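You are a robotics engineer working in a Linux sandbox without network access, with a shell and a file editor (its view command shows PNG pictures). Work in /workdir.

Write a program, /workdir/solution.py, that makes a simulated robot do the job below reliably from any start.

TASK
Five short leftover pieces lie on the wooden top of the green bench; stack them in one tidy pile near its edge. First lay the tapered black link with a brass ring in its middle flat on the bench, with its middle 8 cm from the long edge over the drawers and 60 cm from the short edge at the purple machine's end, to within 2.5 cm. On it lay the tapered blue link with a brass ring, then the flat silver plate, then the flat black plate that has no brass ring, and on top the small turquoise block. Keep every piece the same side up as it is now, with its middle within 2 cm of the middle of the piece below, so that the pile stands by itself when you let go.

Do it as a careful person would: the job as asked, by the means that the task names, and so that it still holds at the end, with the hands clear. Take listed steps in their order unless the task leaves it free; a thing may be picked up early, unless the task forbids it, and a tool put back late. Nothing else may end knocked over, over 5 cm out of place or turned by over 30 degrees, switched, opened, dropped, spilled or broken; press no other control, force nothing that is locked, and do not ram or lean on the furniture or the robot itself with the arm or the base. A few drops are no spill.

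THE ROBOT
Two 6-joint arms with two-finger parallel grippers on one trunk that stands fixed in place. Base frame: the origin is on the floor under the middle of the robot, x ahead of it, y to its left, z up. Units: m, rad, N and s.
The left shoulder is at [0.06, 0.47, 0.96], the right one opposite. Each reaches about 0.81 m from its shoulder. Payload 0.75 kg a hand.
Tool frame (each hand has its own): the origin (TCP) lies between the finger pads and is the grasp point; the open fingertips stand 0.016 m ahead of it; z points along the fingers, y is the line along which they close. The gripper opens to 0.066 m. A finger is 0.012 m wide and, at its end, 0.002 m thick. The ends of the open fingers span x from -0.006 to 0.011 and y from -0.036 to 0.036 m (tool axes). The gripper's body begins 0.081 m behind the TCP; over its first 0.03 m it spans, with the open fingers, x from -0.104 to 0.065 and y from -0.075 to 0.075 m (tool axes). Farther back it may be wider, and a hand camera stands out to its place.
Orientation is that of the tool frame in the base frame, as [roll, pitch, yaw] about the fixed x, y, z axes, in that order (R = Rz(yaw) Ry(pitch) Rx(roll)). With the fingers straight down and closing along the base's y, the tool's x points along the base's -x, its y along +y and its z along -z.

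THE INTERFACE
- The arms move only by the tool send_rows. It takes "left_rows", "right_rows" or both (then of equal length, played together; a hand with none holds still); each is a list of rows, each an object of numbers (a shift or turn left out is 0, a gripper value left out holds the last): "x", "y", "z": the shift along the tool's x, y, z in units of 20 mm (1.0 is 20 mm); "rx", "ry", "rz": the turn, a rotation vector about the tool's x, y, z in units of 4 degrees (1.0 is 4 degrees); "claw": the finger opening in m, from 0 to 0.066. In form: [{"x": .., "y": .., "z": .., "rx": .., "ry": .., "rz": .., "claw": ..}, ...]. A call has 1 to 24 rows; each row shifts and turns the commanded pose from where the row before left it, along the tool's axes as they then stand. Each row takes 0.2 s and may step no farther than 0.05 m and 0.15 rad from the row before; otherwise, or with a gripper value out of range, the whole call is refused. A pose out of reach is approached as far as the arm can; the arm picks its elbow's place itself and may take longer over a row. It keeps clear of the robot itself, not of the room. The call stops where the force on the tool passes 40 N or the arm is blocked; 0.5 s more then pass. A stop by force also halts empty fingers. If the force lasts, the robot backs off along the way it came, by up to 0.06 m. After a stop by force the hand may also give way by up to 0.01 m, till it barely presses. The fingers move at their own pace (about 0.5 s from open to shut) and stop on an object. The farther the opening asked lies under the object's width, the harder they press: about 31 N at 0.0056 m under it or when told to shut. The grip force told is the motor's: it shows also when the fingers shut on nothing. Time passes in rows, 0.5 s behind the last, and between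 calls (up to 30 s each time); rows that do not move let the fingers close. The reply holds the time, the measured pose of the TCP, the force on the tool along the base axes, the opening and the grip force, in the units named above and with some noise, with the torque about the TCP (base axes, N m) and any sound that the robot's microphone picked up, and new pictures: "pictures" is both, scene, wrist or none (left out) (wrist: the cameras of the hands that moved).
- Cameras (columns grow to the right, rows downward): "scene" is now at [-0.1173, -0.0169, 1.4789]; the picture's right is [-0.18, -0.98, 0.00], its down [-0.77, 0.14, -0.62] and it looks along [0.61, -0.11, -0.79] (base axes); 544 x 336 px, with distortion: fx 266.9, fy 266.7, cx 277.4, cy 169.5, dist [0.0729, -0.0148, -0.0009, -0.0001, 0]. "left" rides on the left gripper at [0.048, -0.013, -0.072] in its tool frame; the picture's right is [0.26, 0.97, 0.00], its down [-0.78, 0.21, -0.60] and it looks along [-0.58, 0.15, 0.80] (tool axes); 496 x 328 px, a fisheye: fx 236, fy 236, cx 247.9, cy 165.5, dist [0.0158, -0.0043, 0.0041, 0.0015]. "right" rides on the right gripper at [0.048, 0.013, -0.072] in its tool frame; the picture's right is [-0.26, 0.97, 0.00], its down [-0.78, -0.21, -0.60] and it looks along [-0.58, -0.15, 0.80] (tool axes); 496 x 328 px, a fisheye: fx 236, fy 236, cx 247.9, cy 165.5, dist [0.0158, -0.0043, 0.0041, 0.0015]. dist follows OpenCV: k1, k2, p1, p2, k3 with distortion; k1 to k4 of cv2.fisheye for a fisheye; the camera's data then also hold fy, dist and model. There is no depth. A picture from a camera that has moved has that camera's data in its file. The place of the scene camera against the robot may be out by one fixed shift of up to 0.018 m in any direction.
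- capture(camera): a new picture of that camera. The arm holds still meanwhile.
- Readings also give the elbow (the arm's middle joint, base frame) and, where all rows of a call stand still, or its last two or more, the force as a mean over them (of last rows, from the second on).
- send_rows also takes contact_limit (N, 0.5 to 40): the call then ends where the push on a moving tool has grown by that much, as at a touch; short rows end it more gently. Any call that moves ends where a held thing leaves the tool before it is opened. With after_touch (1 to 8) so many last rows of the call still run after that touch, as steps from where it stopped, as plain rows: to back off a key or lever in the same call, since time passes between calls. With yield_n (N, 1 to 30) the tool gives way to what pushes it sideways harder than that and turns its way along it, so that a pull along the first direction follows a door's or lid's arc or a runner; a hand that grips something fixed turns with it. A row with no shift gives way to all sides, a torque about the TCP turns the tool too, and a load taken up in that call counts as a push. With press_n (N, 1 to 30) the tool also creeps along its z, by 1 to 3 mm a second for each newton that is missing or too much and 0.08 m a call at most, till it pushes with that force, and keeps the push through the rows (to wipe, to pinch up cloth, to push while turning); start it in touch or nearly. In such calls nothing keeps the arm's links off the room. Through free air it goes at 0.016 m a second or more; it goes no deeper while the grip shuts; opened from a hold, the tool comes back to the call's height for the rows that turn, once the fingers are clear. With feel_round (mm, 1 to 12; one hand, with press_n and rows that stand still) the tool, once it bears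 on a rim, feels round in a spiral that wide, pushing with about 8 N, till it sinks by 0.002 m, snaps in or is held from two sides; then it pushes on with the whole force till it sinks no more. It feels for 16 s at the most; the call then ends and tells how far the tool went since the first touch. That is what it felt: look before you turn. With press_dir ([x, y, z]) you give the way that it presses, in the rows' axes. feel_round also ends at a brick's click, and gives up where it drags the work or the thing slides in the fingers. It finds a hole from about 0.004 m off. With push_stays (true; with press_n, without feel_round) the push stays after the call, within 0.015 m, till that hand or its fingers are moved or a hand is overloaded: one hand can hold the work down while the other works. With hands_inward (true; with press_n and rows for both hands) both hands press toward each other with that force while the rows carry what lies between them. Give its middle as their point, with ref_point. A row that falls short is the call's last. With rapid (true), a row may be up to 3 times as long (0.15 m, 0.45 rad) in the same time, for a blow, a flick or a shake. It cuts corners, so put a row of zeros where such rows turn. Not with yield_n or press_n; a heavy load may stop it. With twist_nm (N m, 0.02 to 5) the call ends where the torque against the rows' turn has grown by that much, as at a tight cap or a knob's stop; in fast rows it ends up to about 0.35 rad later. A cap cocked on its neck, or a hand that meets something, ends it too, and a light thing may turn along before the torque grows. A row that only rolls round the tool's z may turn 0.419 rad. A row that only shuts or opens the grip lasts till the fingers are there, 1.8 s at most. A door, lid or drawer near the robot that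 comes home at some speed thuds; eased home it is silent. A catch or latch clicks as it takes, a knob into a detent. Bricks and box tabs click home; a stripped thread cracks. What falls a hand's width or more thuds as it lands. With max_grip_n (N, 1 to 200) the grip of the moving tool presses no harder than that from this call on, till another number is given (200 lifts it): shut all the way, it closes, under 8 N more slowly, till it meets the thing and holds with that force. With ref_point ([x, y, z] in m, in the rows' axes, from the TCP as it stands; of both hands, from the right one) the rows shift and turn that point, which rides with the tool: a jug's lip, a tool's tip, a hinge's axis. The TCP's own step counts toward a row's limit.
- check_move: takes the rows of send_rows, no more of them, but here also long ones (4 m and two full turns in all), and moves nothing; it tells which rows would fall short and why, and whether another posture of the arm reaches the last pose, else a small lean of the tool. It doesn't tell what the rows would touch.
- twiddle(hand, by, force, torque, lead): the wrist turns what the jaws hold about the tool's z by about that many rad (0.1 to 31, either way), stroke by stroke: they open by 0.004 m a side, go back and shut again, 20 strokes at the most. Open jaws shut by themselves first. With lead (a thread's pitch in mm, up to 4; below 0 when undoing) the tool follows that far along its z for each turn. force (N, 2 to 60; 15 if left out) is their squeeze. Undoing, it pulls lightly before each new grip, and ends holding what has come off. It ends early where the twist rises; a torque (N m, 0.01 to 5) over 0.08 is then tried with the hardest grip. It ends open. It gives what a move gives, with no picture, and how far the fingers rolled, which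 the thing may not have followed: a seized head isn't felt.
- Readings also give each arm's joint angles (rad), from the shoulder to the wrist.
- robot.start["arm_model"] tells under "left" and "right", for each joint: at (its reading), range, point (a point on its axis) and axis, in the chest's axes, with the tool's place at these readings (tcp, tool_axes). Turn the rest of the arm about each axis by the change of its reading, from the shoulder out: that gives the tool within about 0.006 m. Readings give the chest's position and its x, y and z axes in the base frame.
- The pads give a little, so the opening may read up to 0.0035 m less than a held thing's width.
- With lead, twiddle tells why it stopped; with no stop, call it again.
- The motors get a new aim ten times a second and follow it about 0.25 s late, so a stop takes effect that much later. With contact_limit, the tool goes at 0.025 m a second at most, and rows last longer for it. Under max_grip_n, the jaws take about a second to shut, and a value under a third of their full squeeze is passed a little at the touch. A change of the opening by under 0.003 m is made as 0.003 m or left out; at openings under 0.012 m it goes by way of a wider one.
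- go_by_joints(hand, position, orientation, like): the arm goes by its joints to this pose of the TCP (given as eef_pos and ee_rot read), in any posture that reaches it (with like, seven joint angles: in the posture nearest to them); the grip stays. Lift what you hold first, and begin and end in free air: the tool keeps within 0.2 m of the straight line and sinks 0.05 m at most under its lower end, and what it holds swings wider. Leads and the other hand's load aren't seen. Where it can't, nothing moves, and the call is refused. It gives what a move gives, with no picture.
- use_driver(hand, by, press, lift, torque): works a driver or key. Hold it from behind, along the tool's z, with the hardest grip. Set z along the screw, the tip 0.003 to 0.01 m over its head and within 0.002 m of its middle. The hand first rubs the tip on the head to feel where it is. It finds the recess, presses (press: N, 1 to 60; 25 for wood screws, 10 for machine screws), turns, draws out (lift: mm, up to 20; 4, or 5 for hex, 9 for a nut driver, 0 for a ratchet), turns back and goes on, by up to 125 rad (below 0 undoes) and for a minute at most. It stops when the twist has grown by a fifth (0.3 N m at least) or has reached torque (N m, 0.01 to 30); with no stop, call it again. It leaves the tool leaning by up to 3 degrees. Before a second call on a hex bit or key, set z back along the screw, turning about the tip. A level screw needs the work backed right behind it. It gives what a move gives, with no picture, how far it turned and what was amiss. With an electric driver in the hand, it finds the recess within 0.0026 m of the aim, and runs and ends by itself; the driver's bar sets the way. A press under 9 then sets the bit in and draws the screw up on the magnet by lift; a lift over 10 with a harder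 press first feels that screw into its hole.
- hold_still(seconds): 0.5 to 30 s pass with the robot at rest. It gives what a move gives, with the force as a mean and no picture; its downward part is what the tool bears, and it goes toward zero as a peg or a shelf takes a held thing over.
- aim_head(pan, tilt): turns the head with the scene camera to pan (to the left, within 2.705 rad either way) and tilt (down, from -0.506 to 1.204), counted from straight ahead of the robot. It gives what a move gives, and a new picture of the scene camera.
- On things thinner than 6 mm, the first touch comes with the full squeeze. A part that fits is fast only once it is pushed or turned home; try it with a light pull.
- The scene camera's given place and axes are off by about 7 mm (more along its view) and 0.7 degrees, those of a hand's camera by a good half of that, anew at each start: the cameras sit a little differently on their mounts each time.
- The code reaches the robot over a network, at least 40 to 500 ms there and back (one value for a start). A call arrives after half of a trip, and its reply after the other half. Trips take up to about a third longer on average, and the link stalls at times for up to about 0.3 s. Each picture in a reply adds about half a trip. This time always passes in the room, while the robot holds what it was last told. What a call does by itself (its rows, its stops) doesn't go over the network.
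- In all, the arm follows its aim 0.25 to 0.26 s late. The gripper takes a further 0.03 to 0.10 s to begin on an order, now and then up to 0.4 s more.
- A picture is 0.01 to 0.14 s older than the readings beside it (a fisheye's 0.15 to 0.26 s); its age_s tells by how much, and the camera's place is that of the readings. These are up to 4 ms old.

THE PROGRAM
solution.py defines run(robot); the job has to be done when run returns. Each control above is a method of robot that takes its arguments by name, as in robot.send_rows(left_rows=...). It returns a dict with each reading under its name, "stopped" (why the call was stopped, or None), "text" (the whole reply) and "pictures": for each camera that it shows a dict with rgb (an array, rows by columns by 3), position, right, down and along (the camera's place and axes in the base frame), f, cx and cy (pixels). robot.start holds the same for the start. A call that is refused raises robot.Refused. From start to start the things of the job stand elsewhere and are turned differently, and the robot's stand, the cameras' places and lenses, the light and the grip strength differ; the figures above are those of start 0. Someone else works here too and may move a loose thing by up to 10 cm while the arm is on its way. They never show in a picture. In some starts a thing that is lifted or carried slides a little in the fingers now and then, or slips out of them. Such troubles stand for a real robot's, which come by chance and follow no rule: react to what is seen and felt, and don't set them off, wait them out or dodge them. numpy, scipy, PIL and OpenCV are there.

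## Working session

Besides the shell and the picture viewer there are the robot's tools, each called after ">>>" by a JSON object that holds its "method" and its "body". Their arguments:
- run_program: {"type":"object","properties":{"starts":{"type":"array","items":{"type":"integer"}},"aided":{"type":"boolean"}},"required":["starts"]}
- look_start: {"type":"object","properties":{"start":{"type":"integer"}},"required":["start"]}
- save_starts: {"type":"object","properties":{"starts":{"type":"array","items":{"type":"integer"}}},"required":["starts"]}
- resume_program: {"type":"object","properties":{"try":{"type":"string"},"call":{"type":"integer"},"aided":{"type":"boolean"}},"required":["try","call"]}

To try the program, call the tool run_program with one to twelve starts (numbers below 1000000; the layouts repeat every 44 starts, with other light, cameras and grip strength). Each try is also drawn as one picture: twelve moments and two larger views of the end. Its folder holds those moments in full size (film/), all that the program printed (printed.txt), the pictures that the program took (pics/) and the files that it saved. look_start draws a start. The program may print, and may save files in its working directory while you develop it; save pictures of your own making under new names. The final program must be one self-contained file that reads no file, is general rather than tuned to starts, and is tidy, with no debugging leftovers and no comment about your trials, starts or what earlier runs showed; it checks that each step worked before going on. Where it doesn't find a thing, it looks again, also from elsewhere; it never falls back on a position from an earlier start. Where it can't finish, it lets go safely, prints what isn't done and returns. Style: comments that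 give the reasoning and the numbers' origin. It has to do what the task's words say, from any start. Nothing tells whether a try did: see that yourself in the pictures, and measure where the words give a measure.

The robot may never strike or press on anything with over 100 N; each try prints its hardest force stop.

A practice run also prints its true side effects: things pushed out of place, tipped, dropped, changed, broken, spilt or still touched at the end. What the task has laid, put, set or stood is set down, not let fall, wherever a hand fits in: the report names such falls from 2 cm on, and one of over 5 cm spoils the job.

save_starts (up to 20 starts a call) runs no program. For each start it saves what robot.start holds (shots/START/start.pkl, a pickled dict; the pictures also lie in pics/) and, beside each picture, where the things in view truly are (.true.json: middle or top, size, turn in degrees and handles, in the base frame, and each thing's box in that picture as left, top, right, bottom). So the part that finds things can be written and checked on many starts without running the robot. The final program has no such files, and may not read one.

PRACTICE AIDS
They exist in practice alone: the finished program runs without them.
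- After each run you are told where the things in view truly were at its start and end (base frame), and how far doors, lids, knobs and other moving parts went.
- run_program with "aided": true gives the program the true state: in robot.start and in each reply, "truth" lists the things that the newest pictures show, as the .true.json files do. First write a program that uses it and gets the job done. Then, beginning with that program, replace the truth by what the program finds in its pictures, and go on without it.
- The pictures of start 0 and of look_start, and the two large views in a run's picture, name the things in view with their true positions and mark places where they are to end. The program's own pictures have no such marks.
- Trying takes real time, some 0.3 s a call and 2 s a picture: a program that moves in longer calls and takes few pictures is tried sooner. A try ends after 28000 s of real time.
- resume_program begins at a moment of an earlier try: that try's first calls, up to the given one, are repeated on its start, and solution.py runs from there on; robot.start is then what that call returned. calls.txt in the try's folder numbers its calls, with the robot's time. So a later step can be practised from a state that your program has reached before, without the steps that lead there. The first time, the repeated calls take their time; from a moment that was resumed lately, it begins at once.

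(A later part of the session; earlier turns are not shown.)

View /workdir/pics/s704.png

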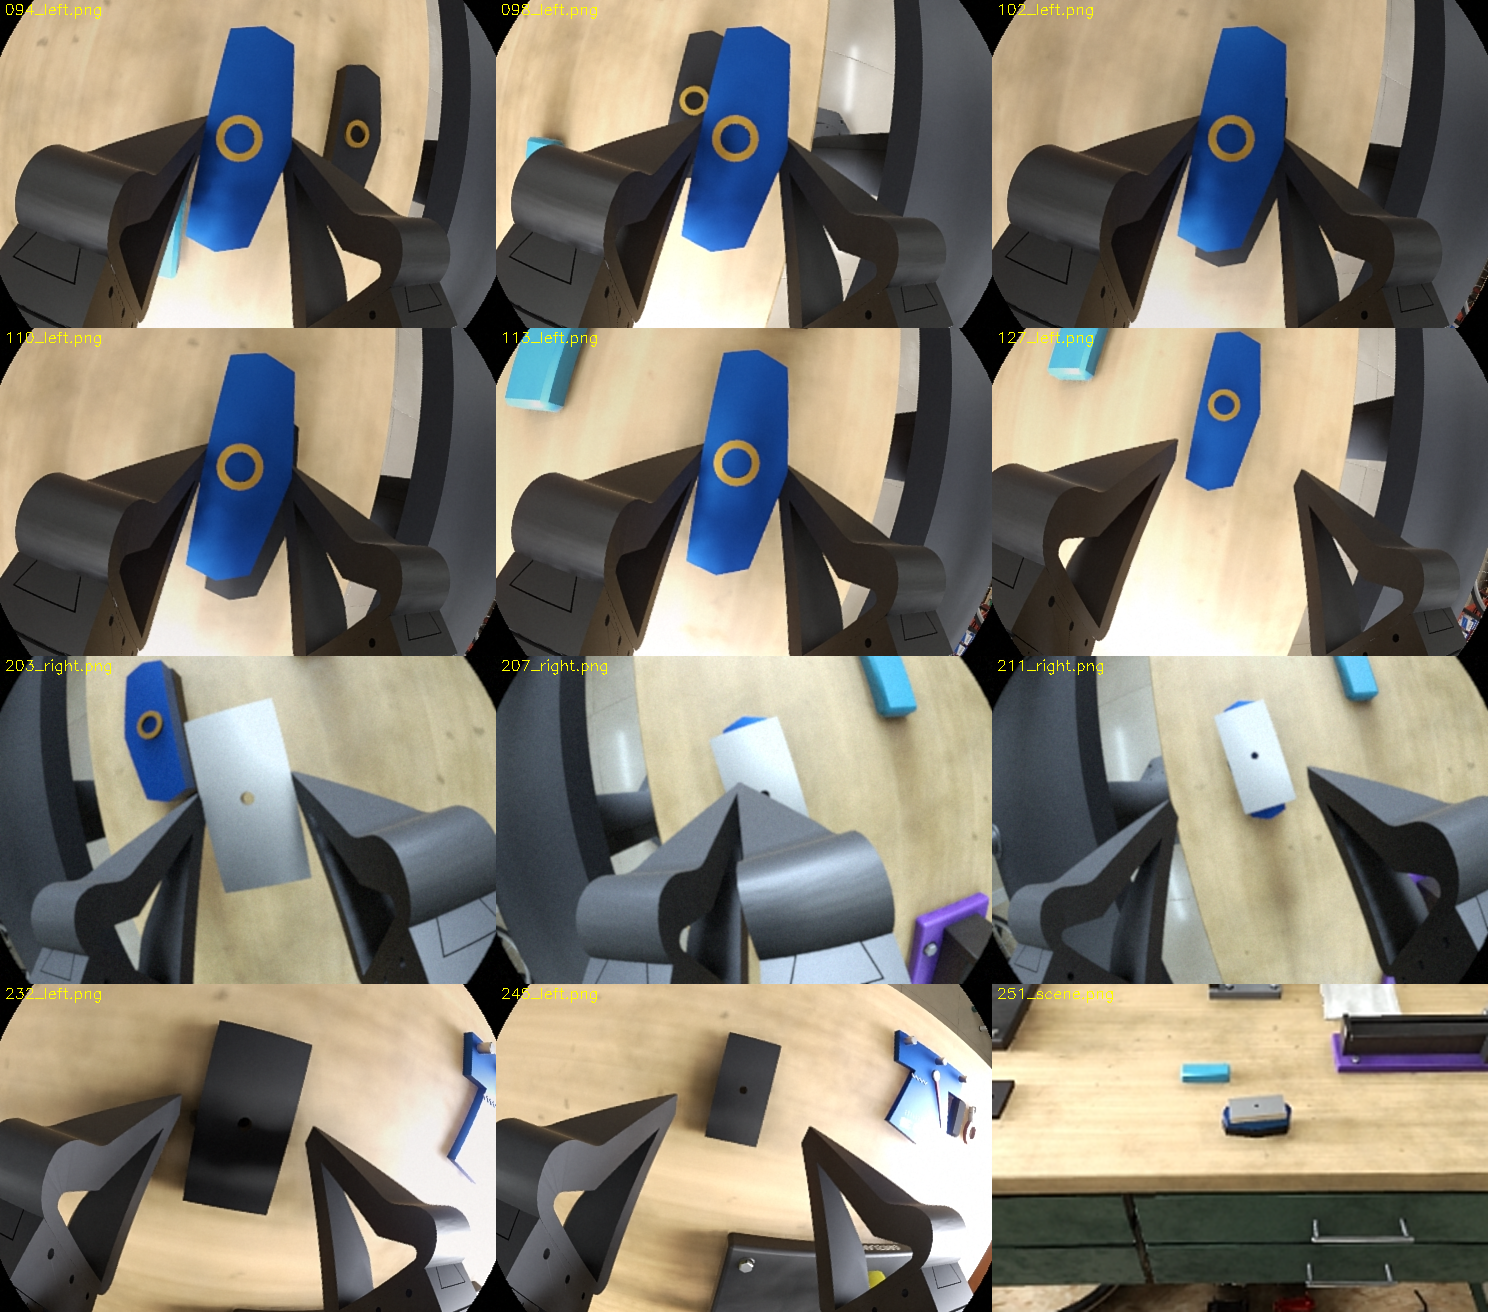

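View /workdir/pics/s740_741.png

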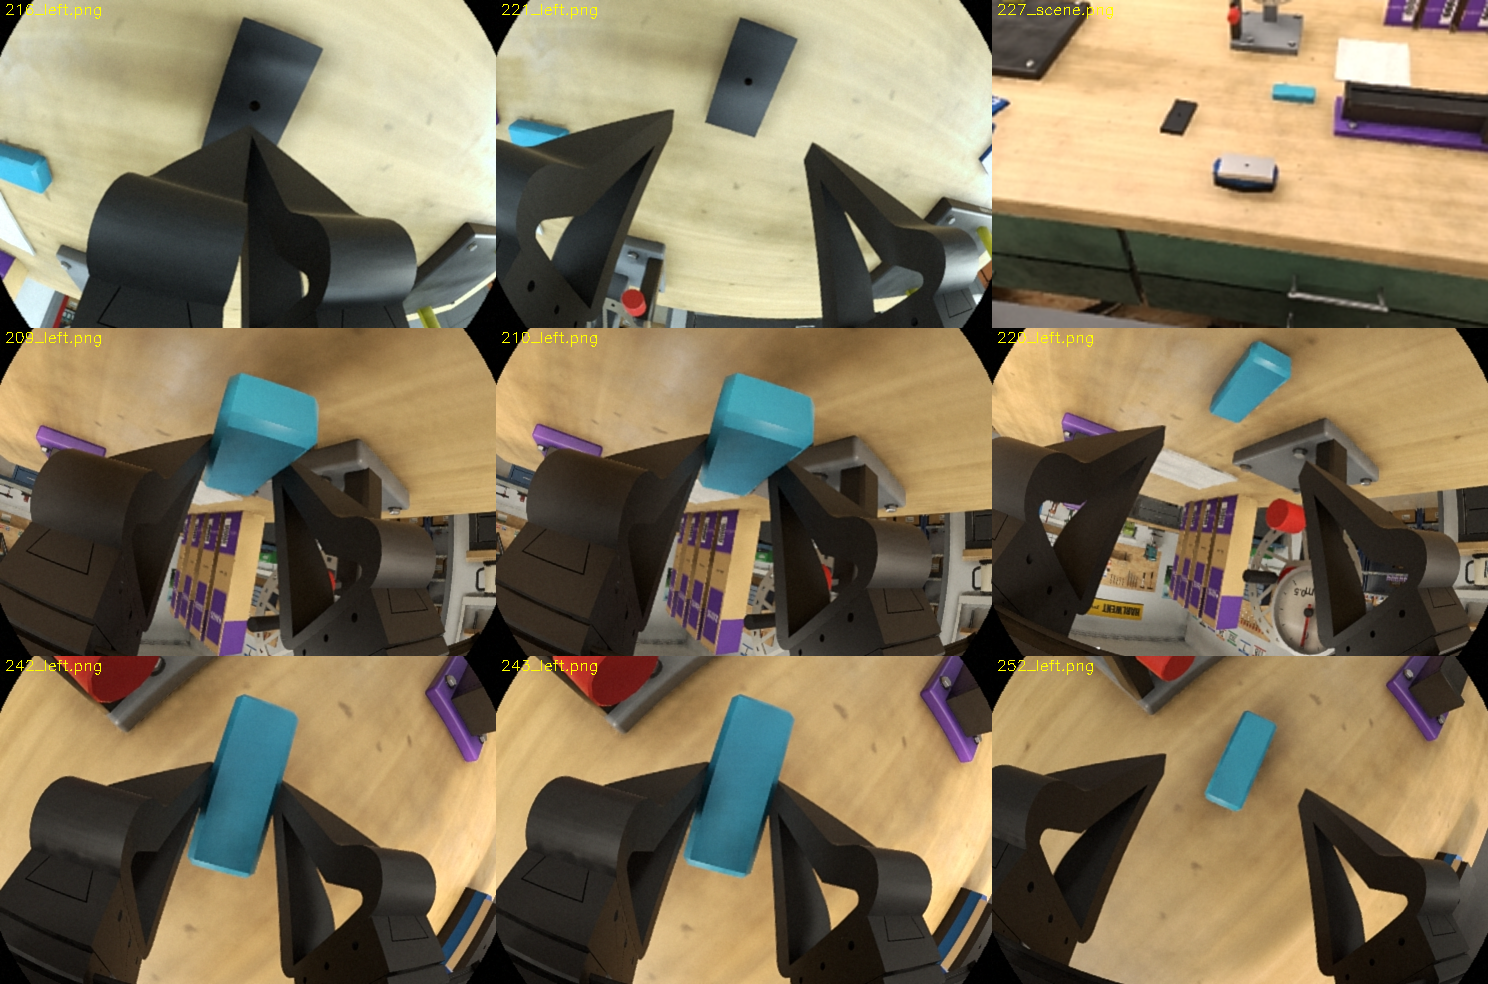

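```bash
cd /workdir && rm -rf dev/src_040 && cp -r src dev/src_040 && cp solution.py dev/solution_040.py && cat > solution.py <<'EOF'
def run(robot):
    print([(t["name"], t["centre"][2], t["tilt"]) for t in robot.capture(camera="scene")["truth"]
           if t["name"] in ("rocker link", "brake adapter", "hose block")])
EOF
```

```text
(no output)
```

>>> {"method": "resume_program", "body": {"try": "040_start704", "call": 307, "aided": true}}

```text
start 704: the program ran to its end; ended at 529 s after 1 calls; force stops 0; side effects: none; picture: runs/041_start704/film.png
truly, at the start (base frame, m): rocker link middle [0.523, -0.029, 0.908], turned 90.0 degrees; wheel bench middle [0.694, 0.2, 0.45], turned -90.0 degrees; rocker link middle [0.531, 0.23, 0.908], turned 90.0 degrees; brake adapter middle [0.428, -0.197, 0.905], turned 90.0 degrees; brake adapter middle [0.499, 0.4, 0.905], turned -180.0 degrees; hose block middle [0.553, 0.083, 0.91], turned 90.0 degrees; spoke threader crank middle [0.6, -0.553, 0.944], turned to 0.0 degrees (shut 0.0, open 360.0); thread rolling die middle [0.614, -0.454, 0.962], turned to 0.0 degrees (shut 0.0, open 360.0); spoke clamp jaw middle [0.572, -0.38, 0.965], slid to 0.0 (shut 0.0, open 0.034); spoke clamp lever middle [0.64, -0.38, 1.002], turned to 0.0 degrees (shut 0.0, open 60.0)
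truly, at the end (base frame, m): rocker link middle [0.436, 0.002, 0.908], turned 91.0 degrees; wheel bench middle [0.694, 0.2, 0.45], turned -90.0 degrees; rocker link middle [0.438, 0.001, 0.924], turned 93.0 degrees; brake adapter middle [0.443, 0.001, 0.937], turned 96.0 degrees; brake adapter middle [0.443, 0.004, 0.947], turned 96.0 degrees; hose block middle [0.446, 0.001, 0.962], turned 97.0 degrees; red spoke key middle [0.45, 0.7, 0.904], turned -70.0 degrees; spoke tension meter middle [0.45, 0.597, 0.91], turned -90.0 degrees; rim feeler middle [0.638, 0.78, 1.09], slid to 0.0 (shut 0.0, open 0.02); spoke threader crank middle [0.6, -0.553, 0.944], turned to 0.0 degrees (shut 0.0, open 360.0)
truly, parts that move: spoke threader crank turns from 0 (shut) to 360 (open) degrees: 0 at the start, 0 to 0 on the way, 0 at the end; thread rolling die turns from 0 (shut) to 360 (open) degrees: 0 at the start, 0 to 0 on the way, 0 at the end; spoke clamp jaw slides from 0 (shut) to 34 (open) mm: 0 at the start, 0 to 0 on the way, 0 at the end; spoke clamp lever turns from 0 (shut) to 60 (open) degrees: 0 at the start, 0 to 0 on the way, 0 at the end; rotor feeler slides from 0 (shut) to 20 (open) mm: 0 at the start, 0 to 0 on the way, 0 at the end; gauge needle turns from 0 (shut) to 270 (open) degrees: 135 at the start, 135 to 135 on the way, 135 at the end; rotor on the gauge turns from 0 (shut) to 360 (open) degrees: 0 at the start, 0 to 0 on the way, 0 at the end; wheel bench upper right drawer slides from 0 (shut) to 380 (open) mm: 0 at the start, 0 to 0 on the way, 0 at the end
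[('rocker link', 0.908, 0), ('rocker link', 0.924, 0), ('brake adapter', 0.937, 0), ('brake adapter', 0.947, 0), ('hose block', 0.962, 0)]
```

>>> {"method": "resume_program", "body": {"try": "040_start740", "call": 278, "aided": true}}

```text
start 740: the program ran to its end; ended at 528 s after 1 calls; force stops 0; side effects: none; picture: runs/042_start740/film.png
truly, at the start (base frame, m): rocker link middle [0.379, -0.032, 0.908], turned 90.0 degrees; wheel bench middle [0.644, 0.3, 0.45], turned -90.0 degrees; rocker link middle [0.505, 0.095, 0.908], turned 90.0 degrees; brake adapter middle [0.465, -0.151, 0.905], turned 90.0 degrees; brake adapter middle [0.517, 0.237, 0.905], turned -180.0 degrees; hose block middle [0.602, 0.046, 0.91], turned 90.0 degrees; spoke clamp jaw middle [0.522, -0.28, 0.965], slid to 0.0 (shut 0.0, open 0.034); spoke clamp lever middle [0.59, -0.28, 1.002], turned to 0.0 degrees (shut 0.0, open 60.0); wheel bench upper right drawer middle [0.541, -0.064, 0.714], slid to 0.0 (shut 0.0, open 0.38)
truly, at the end (base frame, m): rocker link middle [0.384, 0.1, 0.908], turned 90.0 degrees; wheel bench middle [0.644, 0.3, 0.45], turned -90.0 degrees; rocker link middle [0.386, 0.098, 0.924], turned 91.0 degrees; brake adapter middle [0.387, 0.095, 0.937], turned 91.0 degrees; brake adapter middle [0.388, 0.095, 0.947], turned -89.0 degrees; hose block middle [0.386, 0.097, 0.962], turned 90.0 degrees; red spoke key middle [0.4, 0.8, 0.904], turned -70.0 degrees; spoke tension meter middle [0.466, 0.6, 0.91], turned -90.0 degrees; rim feeler middle [0.588, 0.88, 1.09], slid to 0.0 (shut 0.0, open 0.02); spoke threader crank middle [0.55, -0.453, 0.944], turned to 0.0 degrees (shut 0.0, open 360.0)
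truly, parts that move: spoke clamp jaw slides from 0 (shut) to 34 (open) mm: 0 at the start, 0 to 0 on the way, 0 at the end; spoke clamp lever turns from 0 (shut) to 60 (open) degrees: 0 at the start, 0 to 0 on the way, 0 at the end; wheel bench upper right drawer slides from 0 (shut) to 380 (open) mm: 0 at the start, 0 to 0 on the way, 0 at the end; spoke threader crank turns from 0 (shut) to 360 (open) degrees: 0 at the start, 0 to 0 on the way, 0 at the end; gauge needle turns from 0 (shut) to 270 (open) degrees: 135 at the start, 135 to 135 on the way, 135 at the end; rotor feeler slides from 0 (shut) to 20 (open) mm: 0 at the start, 0 to 0 on the way, 0 at the end; rotor on the gauge turns from 0 (shut) to 360 (open) degrees: 0 at the start, 0 to 0 on the way, 0 at the end; wheel bench lower right drawer slides from 0 (shut) to 380 (open) mm: 0 at the start, 0 to 0 on the way, 0 at the end
[('rocker link', 0.908, 0), ('rocker link', 0.924, 0), ('brake adapter', 0.937, 0), ('brake adapter', 0.947, 0), ('hose block', 0.962, 0)]
```

```bash
cd /workdir && cp dev/solution_040.py solution.py && cmp solution.py runs/040_start704/solution.py && echo "solution.py is the version that was tried" && python -m py_compile solution.py && wc -l solution.py && grep -nE "truth|open\(|pickle|imwrite|imread|sleep|TODO|debug" solution.py; grep -n "print(" solution.py
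```

```text
solution.py is the version that was tried
1678 solution.py
1612:            print("Setback:", trouble)
1674:        print("Stopped:", trouble)
1678:    print("Not in place: " + ", ".join(undone) if undone else "The pile stands.")
```

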